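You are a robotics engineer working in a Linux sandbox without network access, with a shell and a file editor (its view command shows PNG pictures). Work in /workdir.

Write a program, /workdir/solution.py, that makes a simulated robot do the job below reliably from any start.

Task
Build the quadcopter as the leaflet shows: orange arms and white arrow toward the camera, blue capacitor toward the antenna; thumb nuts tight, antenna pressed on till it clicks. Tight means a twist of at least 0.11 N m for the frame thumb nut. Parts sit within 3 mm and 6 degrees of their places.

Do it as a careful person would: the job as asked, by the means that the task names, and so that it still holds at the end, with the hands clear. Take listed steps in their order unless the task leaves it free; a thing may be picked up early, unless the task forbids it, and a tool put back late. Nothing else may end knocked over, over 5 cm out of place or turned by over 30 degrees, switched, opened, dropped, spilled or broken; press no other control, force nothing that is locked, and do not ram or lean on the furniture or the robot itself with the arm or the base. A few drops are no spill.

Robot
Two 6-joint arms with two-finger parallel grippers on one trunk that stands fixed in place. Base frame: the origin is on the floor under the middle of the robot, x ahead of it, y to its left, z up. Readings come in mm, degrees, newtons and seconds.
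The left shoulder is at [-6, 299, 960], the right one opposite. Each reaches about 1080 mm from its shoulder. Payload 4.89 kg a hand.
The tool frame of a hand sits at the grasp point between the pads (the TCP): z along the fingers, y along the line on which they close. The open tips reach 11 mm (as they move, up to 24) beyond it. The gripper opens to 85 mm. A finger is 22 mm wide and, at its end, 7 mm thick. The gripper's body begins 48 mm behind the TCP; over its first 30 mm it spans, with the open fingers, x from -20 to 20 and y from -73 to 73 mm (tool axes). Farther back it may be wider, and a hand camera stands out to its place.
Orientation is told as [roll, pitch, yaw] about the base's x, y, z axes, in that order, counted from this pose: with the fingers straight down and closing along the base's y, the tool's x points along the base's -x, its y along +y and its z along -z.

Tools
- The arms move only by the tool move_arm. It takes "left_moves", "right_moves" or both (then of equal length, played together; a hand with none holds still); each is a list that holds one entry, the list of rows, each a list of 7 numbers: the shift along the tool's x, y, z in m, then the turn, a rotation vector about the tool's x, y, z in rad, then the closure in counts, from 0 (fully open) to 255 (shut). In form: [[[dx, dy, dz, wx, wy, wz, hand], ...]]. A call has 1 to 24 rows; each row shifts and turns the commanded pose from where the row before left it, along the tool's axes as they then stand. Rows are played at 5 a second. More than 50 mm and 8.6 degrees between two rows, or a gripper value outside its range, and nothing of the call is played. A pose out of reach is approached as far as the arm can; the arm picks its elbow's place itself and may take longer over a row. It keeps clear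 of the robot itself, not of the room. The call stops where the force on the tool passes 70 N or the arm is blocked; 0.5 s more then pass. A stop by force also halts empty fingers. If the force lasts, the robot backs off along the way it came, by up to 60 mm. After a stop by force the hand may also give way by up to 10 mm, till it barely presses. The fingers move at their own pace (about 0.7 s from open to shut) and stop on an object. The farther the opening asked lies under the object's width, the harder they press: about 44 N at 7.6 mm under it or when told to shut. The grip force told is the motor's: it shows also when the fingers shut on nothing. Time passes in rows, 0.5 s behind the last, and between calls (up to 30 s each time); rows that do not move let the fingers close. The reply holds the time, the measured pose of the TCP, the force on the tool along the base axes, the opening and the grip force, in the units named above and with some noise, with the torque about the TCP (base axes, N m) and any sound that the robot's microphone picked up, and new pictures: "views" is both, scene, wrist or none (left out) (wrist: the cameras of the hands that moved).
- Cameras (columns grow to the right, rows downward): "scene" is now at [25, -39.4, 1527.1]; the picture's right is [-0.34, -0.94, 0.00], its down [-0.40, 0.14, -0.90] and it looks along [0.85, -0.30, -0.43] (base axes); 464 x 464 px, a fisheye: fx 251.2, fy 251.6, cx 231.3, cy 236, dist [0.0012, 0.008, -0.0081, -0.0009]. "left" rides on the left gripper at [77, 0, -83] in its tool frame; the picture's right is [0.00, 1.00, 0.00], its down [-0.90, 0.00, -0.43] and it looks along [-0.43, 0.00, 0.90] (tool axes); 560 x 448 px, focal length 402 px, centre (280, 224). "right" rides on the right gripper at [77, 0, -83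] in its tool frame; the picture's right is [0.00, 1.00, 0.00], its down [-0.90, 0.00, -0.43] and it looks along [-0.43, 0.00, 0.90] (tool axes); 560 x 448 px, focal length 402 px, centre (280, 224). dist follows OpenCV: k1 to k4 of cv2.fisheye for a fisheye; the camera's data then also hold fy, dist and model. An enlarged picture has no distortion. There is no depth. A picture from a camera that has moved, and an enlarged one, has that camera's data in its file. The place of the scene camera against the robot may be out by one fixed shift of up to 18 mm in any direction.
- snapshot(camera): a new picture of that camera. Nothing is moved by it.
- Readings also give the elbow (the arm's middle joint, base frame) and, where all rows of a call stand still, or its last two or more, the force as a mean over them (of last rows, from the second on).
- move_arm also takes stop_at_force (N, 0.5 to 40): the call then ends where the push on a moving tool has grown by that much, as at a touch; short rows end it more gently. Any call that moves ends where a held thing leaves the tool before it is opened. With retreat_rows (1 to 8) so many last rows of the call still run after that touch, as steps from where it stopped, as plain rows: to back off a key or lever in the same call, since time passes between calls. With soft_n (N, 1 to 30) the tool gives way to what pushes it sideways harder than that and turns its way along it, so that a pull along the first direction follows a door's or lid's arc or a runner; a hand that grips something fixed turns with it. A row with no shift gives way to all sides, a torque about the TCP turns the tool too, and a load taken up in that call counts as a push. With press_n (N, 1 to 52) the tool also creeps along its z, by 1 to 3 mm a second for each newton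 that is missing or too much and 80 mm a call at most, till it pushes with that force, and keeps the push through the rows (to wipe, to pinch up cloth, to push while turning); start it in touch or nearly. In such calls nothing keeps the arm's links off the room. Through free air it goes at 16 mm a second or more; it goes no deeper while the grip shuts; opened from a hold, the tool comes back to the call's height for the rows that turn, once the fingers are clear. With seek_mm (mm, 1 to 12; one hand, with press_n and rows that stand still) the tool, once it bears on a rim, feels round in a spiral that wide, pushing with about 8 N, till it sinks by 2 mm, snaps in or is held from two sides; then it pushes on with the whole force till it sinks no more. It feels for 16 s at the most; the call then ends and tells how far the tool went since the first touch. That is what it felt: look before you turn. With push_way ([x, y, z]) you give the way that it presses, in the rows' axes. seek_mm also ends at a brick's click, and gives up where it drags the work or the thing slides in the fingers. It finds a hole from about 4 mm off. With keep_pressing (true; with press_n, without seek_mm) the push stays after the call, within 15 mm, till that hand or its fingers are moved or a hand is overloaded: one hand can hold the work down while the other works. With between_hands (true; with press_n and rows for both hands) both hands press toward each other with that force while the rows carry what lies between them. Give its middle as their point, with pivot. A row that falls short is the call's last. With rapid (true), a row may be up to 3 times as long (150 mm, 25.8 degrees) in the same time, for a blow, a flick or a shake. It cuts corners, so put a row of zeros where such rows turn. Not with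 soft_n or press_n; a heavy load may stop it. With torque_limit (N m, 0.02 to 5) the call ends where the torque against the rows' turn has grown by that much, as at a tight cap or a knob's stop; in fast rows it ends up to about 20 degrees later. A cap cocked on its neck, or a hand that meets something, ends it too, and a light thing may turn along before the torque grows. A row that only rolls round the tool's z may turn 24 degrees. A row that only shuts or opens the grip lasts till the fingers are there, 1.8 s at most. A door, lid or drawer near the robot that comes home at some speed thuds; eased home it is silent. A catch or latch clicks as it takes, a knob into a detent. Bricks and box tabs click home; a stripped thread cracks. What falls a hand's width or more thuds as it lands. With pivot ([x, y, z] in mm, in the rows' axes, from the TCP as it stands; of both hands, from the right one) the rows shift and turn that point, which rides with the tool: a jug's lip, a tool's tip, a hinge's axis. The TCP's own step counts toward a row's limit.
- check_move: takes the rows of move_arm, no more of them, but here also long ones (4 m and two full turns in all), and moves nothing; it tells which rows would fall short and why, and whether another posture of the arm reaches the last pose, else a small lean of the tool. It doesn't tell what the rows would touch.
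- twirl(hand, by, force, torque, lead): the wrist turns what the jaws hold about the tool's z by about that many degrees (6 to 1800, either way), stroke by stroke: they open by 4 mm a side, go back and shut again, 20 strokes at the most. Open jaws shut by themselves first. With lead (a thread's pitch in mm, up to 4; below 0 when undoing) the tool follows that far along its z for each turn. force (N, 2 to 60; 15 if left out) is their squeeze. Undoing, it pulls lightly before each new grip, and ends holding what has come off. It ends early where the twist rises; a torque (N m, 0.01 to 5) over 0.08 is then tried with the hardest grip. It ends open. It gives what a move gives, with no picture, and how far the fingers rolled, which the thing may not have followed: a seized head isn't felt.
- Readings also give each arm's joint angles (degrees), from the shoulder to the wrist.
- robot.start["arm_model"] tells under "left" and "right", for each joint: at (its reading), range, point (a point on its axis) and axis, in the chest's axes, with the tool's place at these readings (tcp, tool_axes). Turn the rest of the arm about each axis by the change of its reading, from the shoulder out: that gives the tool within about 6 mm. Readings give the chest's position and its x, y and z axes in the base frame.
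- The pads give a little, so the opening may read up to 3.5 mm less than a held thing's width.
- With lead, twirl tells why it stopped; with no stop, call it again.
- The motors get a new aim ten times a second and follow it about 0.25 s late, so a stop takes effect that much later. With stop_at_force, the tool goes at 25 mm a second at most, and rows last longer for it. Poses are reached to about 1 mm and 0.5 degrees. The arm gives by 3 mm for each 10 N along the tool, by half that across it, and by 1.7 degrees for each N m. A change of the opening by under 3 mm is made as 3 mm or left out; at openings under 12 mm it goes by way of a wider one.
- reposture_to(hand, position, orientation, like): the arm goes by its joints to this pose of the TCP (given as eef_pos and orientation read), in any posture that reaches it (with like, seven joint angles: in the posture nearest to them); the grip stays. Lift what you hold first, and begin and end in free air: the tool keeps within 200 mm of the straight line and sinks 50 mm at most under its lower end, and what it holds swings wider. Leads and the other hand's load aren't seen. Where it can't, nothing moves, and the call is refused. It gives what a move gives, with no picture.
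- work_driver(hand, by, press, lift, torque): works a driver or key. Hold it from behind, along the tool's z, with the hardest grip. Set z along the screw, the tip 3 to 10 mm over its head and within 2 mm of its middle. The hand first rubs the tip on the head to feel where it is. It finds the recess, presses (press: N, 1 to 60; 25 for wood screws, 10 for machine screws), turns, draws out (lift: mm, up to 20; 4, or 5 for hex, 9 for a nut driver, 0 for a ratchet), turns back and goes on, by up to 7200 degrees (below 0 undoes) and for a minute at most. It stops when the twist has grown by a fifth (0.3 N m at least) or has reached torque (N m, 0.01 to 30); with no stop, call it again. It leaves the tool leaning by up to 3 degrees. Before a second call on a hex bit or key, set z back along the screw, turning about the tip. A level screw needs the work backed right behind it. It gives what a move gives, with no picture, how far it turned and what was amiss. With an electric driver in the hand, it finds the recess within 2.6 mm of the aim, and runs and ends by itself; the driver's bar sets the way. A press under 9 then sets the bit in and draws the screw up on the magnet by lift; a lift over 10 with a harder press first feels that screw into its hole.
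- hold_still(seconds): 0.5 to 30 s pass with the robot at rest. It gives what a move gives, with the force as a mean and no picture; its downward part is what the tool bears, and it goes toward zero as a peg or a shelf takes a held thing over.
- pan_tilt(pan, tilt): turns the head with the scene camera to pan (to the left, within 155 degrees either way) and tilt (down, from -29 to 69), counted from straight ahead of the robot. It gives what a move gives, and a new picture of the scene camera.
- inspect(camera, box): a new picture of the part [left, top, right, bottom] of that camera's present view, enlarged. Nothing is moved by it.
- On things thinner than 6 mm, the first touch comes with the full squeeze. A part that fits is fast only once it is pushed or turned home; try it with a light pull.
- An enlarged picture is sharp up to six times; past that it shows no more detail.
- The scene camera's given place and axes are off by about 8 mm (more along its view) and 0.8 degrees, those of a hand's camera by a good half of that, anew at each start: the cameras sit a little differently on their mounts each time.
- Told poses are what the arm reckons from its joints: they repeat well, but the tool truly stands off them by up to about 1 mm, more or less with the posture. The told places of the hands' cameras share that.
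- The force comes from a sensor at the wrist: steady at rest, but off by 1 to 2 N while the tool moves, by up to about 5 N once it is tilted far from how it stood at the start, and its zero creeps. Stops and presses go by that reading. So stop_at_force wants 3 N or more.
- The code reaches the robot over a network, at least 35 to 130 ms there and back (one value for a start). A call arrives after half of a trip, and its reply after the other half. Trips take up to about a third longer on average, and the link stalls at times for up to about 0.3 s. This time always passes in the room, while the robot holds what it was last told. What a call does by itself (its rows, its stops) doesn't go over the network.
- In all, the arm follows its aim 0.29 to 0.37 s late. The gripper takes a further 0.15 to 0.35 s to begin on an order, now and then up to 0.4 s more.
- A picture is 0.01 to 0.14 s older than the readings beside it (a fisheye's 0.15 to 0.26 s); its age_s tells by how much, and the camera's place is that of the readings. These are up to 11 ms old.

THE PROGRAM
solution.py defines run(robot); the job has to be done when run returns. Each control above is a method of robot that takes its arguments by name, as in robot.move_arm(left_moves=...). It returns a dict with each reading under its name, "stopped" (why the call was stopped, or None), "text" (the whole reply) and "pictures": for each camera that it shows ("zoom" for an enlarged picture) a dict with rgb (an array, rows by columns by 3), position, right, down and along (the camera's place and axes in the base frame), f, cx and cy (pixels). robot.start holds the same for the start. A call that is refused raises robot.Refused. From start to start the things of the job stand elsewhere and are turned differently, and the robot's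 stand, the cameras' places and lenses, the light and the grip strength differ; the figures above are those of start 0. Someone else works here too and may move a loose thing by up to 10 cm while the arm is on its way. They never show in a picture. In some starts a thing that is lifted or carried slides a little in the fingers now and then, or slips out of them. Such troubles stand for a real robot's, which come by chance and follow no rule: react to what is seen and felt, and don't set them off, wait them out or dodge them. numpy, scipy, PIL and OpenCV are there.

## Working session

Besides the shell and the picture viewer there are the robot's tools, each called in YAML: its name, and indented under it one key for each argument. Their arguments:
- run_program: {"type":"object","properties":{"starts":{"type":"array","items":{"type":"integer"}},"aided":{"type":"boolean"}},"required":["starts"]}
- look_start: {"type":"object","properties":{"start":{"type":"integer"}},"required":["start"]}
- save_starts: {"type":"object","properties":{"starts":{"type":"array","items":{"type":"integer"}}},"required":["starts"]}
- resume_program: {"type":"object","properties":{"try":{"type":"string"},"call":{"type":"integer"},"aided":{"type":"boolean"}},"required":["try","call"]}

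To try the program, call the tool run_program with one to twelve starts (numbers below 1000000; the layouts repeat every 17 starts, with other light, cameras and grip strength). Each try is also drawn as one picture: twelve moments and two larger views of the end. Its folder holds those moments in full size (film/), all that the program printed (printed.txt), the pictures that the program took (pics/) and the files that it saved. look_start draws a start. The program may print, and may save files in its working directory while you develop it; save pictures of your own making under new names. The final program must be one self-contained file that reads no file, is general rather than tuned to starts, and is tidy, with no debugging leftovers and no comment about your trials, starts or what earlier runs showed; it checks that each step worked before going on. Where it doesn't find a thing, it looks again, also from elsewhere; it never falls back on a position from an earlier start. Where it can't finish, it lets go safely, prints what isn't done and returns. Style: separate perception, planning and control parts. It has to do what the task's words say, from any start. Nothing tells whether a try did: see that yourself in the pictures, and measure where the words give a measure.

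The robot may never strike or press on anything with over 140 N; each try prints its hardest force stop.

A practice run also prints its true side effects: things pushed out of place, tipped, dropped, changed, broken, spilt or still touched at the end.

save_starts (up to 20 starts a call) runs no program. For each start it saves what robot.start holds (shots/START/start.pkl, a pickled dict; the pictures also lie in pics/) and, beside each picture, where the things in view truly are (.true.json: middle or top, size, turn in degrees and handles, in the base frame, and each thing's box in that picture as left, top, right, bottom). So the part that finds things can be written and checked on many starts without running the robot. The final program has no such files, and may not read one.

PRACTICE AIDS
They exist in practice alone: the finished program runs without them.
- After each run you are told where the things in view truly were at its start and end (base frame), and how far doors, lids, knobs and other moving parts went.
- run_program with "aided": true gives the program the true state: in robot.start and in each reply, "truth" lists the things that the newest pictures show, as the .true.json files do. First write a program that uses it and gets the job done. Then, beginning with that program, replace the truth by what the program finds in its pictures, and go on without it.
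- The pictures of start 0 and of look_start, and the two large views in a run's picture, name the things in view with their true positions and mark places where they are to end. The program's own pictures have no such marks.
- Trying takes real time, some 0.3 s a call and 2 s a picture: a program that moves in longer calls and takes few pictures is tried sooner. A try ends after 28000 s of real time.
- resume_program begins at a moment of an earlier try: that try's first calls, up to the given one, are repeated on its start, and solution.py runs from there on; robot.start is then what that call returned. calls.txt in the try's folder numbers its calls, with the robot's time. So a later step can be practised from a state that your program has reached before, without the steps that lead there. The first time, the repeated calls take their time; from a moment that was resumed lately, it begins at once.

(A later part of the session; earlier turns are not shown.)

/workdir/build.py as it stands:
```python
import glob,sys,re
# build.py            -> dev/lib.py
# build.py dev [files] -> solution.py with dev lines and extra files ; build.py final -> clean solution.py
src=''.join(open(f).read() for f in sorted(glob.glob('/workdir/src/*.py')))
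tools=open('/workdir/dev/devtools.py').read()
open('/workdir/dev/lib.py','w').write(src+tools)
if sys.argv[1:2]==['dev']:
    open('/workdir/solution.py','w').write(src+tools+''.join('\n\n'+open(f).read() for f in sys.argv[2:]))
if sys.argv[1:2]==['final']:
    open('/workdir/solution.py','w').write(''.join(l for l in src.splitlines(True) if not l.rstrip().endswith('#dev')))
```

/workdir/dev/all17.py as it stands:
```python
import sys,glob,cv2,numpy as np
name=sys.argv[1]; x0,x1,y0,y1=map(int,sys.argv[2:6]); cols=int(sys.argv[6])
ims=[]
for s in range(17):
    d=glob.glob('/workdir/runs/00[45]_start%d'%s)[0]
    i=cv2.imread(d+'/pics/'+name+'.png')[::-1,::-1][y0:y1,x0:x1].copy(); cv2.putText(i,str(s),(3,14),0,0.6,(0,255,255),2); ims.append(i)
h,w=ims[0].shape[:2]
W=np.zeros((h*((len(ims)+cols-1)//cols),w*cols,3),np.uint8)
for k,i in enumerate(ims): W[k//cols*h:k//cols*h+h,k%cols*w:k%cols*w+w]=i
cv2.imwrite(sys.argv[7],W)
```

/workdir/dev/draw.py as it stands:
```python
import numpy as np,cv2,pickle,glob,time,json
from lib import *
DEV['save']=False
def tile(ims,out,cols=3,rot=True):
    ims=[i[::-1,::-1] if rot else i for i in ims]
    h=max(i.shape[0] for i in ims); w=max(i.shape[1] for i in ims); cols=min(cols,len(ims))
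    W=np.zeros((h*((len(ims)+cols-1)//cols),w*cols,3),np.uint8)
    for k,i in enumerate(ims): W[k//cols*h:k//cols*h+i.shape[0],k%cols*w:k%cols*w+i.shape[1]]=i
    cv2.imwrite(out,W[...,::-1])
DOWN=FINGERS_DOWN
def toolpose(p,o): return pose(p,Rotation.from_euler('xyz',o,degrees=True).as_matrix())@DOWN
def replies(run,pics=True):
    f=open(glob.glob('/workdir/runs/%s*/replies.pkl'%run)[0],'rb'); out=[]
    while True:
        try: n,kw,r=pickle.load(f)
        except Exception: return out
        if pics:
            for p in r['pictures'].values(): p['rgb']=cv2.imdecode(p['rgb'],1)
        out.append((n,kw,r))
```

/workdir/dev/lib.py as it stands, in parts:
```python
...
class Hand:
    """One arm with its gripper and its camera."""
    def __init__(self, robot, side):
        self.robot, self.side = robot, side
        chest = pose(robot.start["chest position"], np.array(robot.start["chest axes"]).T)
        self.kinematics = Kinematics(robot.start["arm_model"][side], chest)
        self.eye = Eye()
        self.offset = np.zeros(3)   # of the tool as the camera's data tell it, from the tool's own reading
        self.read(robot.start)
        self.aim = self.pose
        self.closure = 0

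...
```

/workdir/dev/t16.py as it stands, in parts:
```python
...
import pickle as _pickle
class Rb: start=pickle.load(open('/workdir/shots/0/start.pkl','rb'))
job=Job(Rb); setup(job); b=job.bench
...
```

```bash
cd /workdir && python3 dev/all17.py 001_left 0 560 0 448 5 /tmp/l.png && python3 -c "
import cv2
i=cv2.imread('/tmp/l.png'); cv2.imwrite('/workdir/pics/a.png',cv2.resize(i,None,fx=.62,fy=.62,interpolation=cv2.INTER_AREA))"; cat dev/explore_lib.py
```

```text
import numpy as np, json, pickle
from scipy.spatial.transform import Rotation as Rot
from PIL import Image
R0=np.diag([-1.,1.,-1.])
def ori2R(o): return Rot.from_euler('xyz',o,degrees=True).as_matrix()@R0
def R2ori(R): return Rot.from_matrix(R@R0).as_euler('xyz',degrees=True)
class Arm:
    def __init__(s,robot,side):
        s.r=robot; s.side=side; s.last=robot.start; s.grip=0
        s.p=np.array(robot.start[side+'_eef_pos'],float); s.R=ori2R(robot.start[side+'_orientation'])
    def rows(s,p,R,grip=None,step=45,ang=8):
        g=s.grip if grip is None else grip
        rv=Rot.from_matrix(s.R.T@R).as_rotvec()
        n=int(max(1,np.ceil(np.linalg.norm(p-s.p)/step),np.ceil(np.degrees(np.linalg.norm(rv))/ang)))
        out=[];Rc=s.R
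        for i in range(n):
            d=Rc.T@(p-s.p)/n/1000
            out.append([*map(float,d),*map(float,rv/n),int(g)])
            Rc=Rc@Rot.from_rotvec(rv/n).as_matrix()
        return out
    def go(s,p,o,grip=None,step=45,**kw):
        p=np.array(p,float); R=ori2R(o) if np.shape(o)==(3,) else o
        rows=s.rows(p,R,grip,step)
        if grip is not None: s.grip=grip
        for i in range(0,len(rows),24):
            k=dict(kw)
            if i+24<len(rows): k.pop('views',None)
            r=s.r.move_arm(**{s.side+'_moves':[rows[i:i+24]]},**k)
        s.p=p; s.R=R; s.last=r
        if r['stopped']:
            print('STOPPED',r['stopped']); s.p=np.array(r[s.side+'_eef_pos'],float); s.R=ori2R(r[s.side+'_orientation'])
        return r
    def look(s,target,dist,tilt,yaw,**kw):
        # camera looks at target from dist, tilt = angle of view from straight down, toward yaw
        R=ori2R([0,-(tilt-25.5),yaw])
        al=R@np.array([-0.43,0,0.903])
        p=np.array(target)-al*dist-R@np.array([77,0,-83.])
        return s.go(p,R,**kw)
def save(pic,name):
    Image.fromarray(pic['rgb']).save(name+'.png')
    pickle.dump(pic,open(name+'.pkl','wb'))
```

View /workdir/pics/a.png

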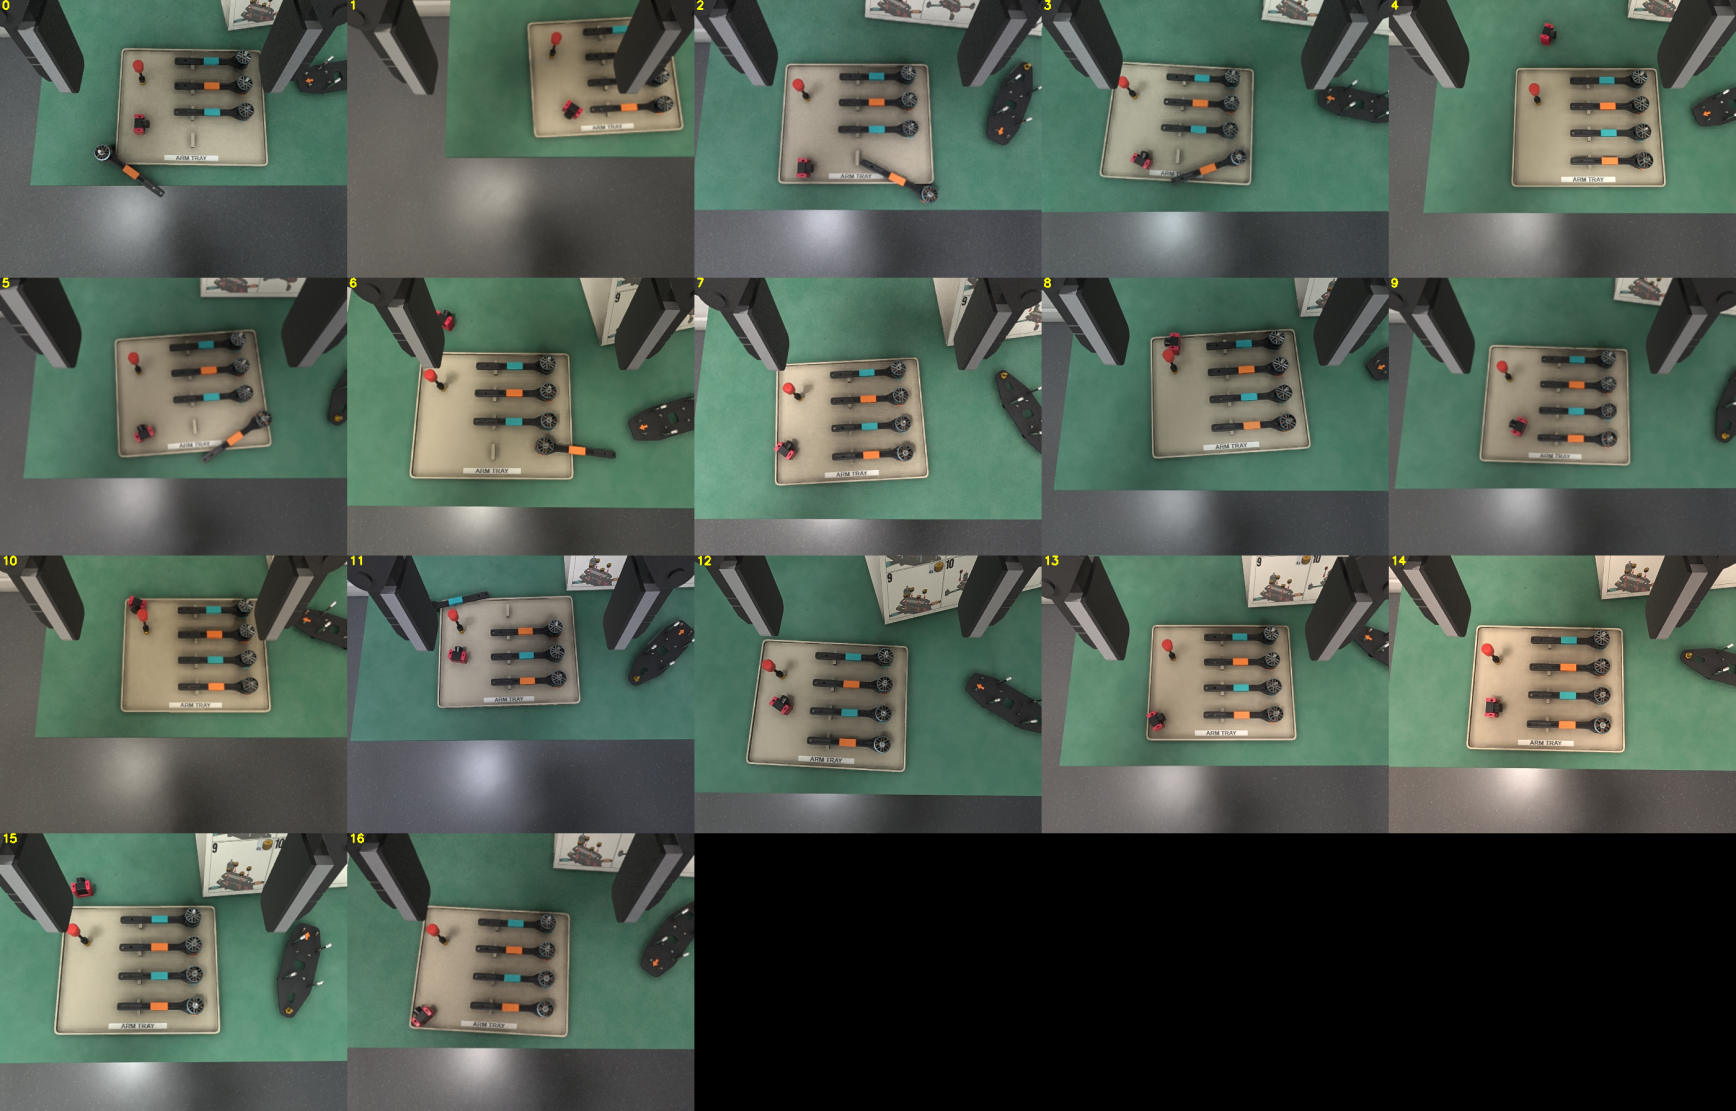

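```bash
cd /workdir && python3 dev/all17.py 002_right 0 560 0 448 5 /tmp/l.png && python3 -c "
import cv2
i=cv2.imread('/tmp/l.png'); cv2.imwrite('/workdir/pics/b.png',cv2.resize(i,None,fx=.62,fy=.62,interpolation=cv2.INTER_AREA))"; python3 - <<'E'
import pickle,json,glob,numpy as np
for s in range(17):
    d=pickle.load(open('/workdir/shots/%d/start.pkl'%s,'rb'))
    T=json.load(open(glob.glob('/workdir/runs/00[45]_start%d'%s)[0]+'/truth.json'))
    bp=[t for t in T if t['name']=='bottom plate'][0]
    lf=[(t['centre'][:2],t['yaw']) for t in T if 'leaflet' in t['name']][:1]
    print(s,d['left_eef_pos'],d['left_orientation'],d['right_eef_pos'],d['right_orientation'],bp['centre'][:2],bp['yaw'],lf, sorted({t['name'] for t in T}-{'bottom plate','orange motor arm','teal motor arm','standoff','clamp plate','speed controller board','flight controller board','nose camera','top plate','frame thumb nut','tail antenna'}))
E
```

```text
0 [560.5, -2.4, 1040.5] [0.0, 0.1, 0.0] [526.2, -463.0, 999.8] [0.0, -0.1, -0.1] [908.0, -248.0] 100.0 [([1135.0, -231.0], -81.0)] ['quadcopter leaflet']
1 [442.6, 457.0, 1008.8] [0.0, 0.0, 0.0] [460.4, -524.2, 1085.8] [0.0, 0.0, 0.0] [928.0, -282.0] 169.0 [] []
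2 [560.4, -12.6, 1050.2] [0.0, 0.0, 0.0] [443.3, -404.4, 1025.2] [0.0, 0.0, 0.0] [849.0, -203.0] 154.0 [] ['arm tray']
3 [560.6, 6.2, 1079.1] [0.0, 0.0, 0.0] [519.2, -378.6, 1090.6] [-0.2, 0.0, 0.0] [849.0, -214.0] 77.0 [] []
4 [559.8, 29.2, 1079.0] [0.0, 0.0, 0.0] [490.5, -599.3, 1083.6] [0.0, 0.0, 0.0] [853.0, -244.0] 109.0 [([1109.0, -271.0], -97.0)] ['quadcopter leaflet']
5 [468.4, -69.9, 1084.1] [0.1, 0.1, -0.1] [442.4, -563.1, 1064.4] [-0.1, -0.1, -0.1] [818.0, -276.0] -36.0 [] []
6 [645.1, 44.7, 998.5] [0.0, 0.0, 0.0] [436.3, -401.9, 1079.5] [0.1, 0.1, 0.0] [806.0, -183.0] 107.0 [] []
7 [557.7, 56.3, 1043.0] [0.0, 0.0, 0.0] [513.8, -413.6, 1006.9] [0.0, 0.0, 0.0] [794.0, -189.0] -152.0 [] []
8 [557.4, -57.8, 1025.1] [0.0, 0.0, 0.0] [510.7, -489.2, 989.4] [0.0, 0.0, 0.0] [897.0, -305.0] 115.0 [([1084.0, -314.0], -87.0)] ['quadcopter leaflet']
9 [560.3, 21.8, 1075.4] [0.0, 0.0, 0.0] [571.4, -504.4, 1028.8] [0.0, 0.0, 0.0] [811.0, -256.0] -29.0 [] []
10 [560.4, 14.6, 1049.7] [0.0, 0.0, 0.0] [467.2, -461.8, 992.1] [0.0, 0.1, 0.0] [905.0, -241.0] 69.0 [] []
11 [553.5, 87.0, 1089.9] [-0.1, 0.0, 0.0] [506.0, -489.4, 1044.8] [0.0, 0.0, -0.1] [869.0, -168.0] -46.0 [] []
12 [559.8, -26.5, 1033.7] [0.0, 0.0, 0.0] [546.0, -508.5, 1018.3] [0.0, -0.1, 0.0] [757.0, -190.0] 59.0 [] []
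13 [558.5, -48.4, 1090.0] [0.0, 0.0, 0.1] [471.1, -422.2, 1049.9] [0.0, 0.0, 0.0] [860.0, -306.0] 56.0 [([1076.0, -223.0], -86.0)] ['quadcopter leaflet']
14 [549.2, 109.4, 1008.7] [0.0, 0.1, -0.1] [637.5, -449.8, 1040.6] [0.0, 0.0, -0.1] [834.0, -188.0] -106.0 [] []
15 [613.3, 28.0, 1001.3] [0.0, 0.0, 0.0] [478.9, -416.6, 1039.3] [0.0, 0.0, 0.0] [805.0, -138.0] -20.0 [] ['arm tray']
16 [559.9, 27.1, 1036.8] [0.0, 0.0, 0.0] [571.1, -400.1, 1088.8] [0.0, 0.0, 0.1] [853.0, -198.0] 141.0 [] []
```

View /workdir/pics/b.png

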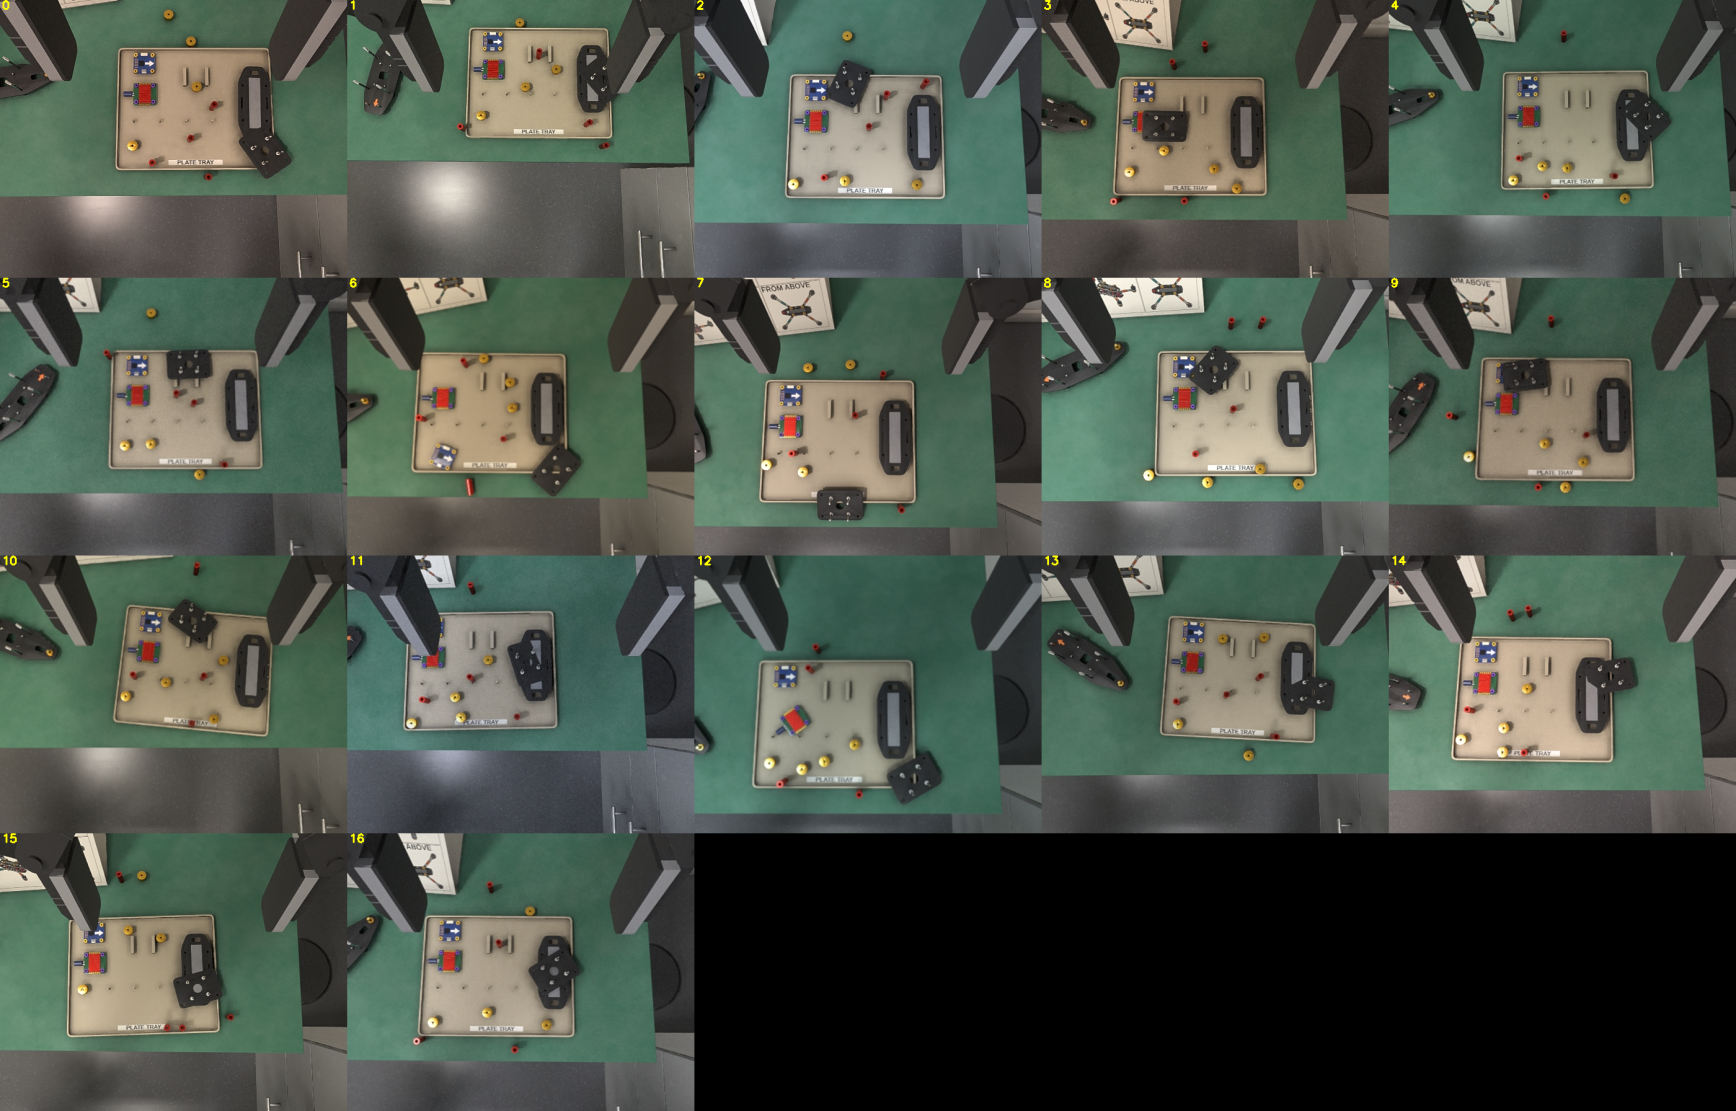

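```bash
cd /workdir && python3 build.py && cat > dev/t22.py <<'E'
from draw import *
R=replies('017',pics=False)
for n,kw,r in R:
    if r.get('heard'): print(n,{k:v for k,v in kw.items() if 'moves' not in k},repr(r['heard']),r['text'][-400:])
print([k for k in R[5][2]])
print({r['stopped'][:110] for n,kw,r in R if r.get('stopped')})
m=R[0][2]['arm_model']['right']; print(m['range'],m['at'])
class Rb: start=pickle.load(open('/workdir/shots/0/start.pkl','rb'))
h=Hand(Rb,'right'); print(h.kinematics.wrist,h.kinematics.base,h.kinematics.limits)
E
python3 dev/t22.py; grep -n "press\|open \|=== step 17" runs/017_start0/printed.txt | tail -12 | cut -c1-200; grep "take\|held\|drone" runs/014_start0/printed.txt | cut -c1-170 | head -50
```

```text
move_arm {'press_n': 16} 'snap' ist_torque: [0.09, -0.38, 0.07]
right_gripper_width: 17.5
right_grip_force: 43.6
right_joint angles: [-5.7, 40.9, 0.0, 97.8, 169.8, 87.3, -4.6]
right_elbow: [338.0, -441.0, 1280.9]
right joints allow a turn about the tool's z of: [180.0, -170.0]
chest position: [-0.4, 0.1, 960.0]
chest axes: [[1.0, 0.0, 0.0005], [0.0, 1.0, -0.0001], [-0.0005, 0.0001, 1.0]]
head pan, tilt: [-19.6, 25.3]
heard: snap
['stopped', 'text', '2.80 times; it has an f, cx and cy of its own', 'truth', 'pictures']
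{'stopped in row 7 (right hand): the torque grew by the amount asked; the commanded pose is now the measured one', 'stopped in row 5 (right hand): the force on the tool changed by as much as was asked; the commanded pose now l', 'stopped in row 11 (right hand): the torque grew by the amount asked; the commanded pose is now the measured on', 'stopped in row 4 (right hand): the torque grew by the amount asked; the commanded pose is now the measured one', 'stopped in row 5 (right hand): the torque grew by the amount asked; the commanded pose is now the measured one', 'stopped in row 6 (right hand): the force on the tool changed by as much as was asked; the commanded pose now l', 'stopped in row 7 (right hand): the force on the tool changed by as much as was asked; the commanded pose now l'}
[[-170.0, 170.0], [-95.0, 112.0], [0.0, 0.0], [2.0, 164.0], [-66.0, 273.0], [-170.0, 170.0], [-175.0, 175.0]] [-21.9, -2.23, 0.0, 113.61, 111.44, 89.96, -21.81]
[[   0.            0.         -242.10428002]] [  59.832 -420.024  960.   ] [[-166.  166.]
 [ -91.  108.]
 [  24.  160.]
 [ -62.  269.]
 [-166.  166.]
 [-171.  171.]]
133:#186    open 0.17 [ 0.2 -0.1  0.3] -0.03
136:#190    open -0.56 [-0.3 -0.2  0.3] -0.02
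139:#193    open -0.26 [-0.4 -0.1 -0.2] -0.02
142:#197    open 0.94 [ 0.1  0.  -0.2] -0.02
148:#205 === step 17 antenna
163:#227 press 8 None 0.80 [-3.7 -0.7  6.3] 17.50 [] [('bottom', [844.0, -277.0, 767.0], 75.0), ('frame ', [833.0, -234.0, 795.0], -137.0), ('frame ', [857.0, -306.0, 795.0], -141.0), ('tail a', [825.
164:#229 press 12 None 0.30 [-3.3 -1.6  9. ] 17.50 [] [('bottom', [844.0, -277.0, 767.0], 75.0), ('frame ', [834.0, -234.0, 795.0], -137.0), ('frame ', [858.0, -306.0, 795.0], -141.0), ('tail a', [826
165:#231 press 16 None -1.00 [-3.2 -1.  12.2] 17.50 [('heard', 'snap')] [('bottom', [844.0, -277.0, 767.0], 75.0), ('frame ', [834.0, -234.0, 795.0], -137.0), ('frame ', [858.0, -306.0, 795.0], -141.0
166:#233 press 20 None -1.00 [-7.4 -0.1 18.1] 17.50 [] [('bottom', [844.0, -277.0, 767.0], 75.0), ('frame ', [834.0, -234.0, 795.0], -137.0), ('frame ', [858.0, -306.0, 795.0], -141.0), ('tail a', [82
167:#235 press 25 None -1.10 [-11.9  -1.7  21.8] 17.50 [] [('bottom', [844.0, -277.0, 767.0], 75.0), ('frame ', [834.0, -234.0, 795.0], -137.0), ('frame ', [858.0, -306.0, 795.0], -141.0), ('tail a', 
168:#237 press 30 None -1.40 [-13.3  -1.6  25.5] 17.50 [] [('bottom', [844.0, -277.0, 767.0], 75.0), ('frame ', [834.0, -234.0, 795.0], -137.0), ('frame ', [858.0, -306.0, 795.0], -141.0), ('tail a', 
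169:#238 open -1.40 [-1.5 -0.8  0.2]
```

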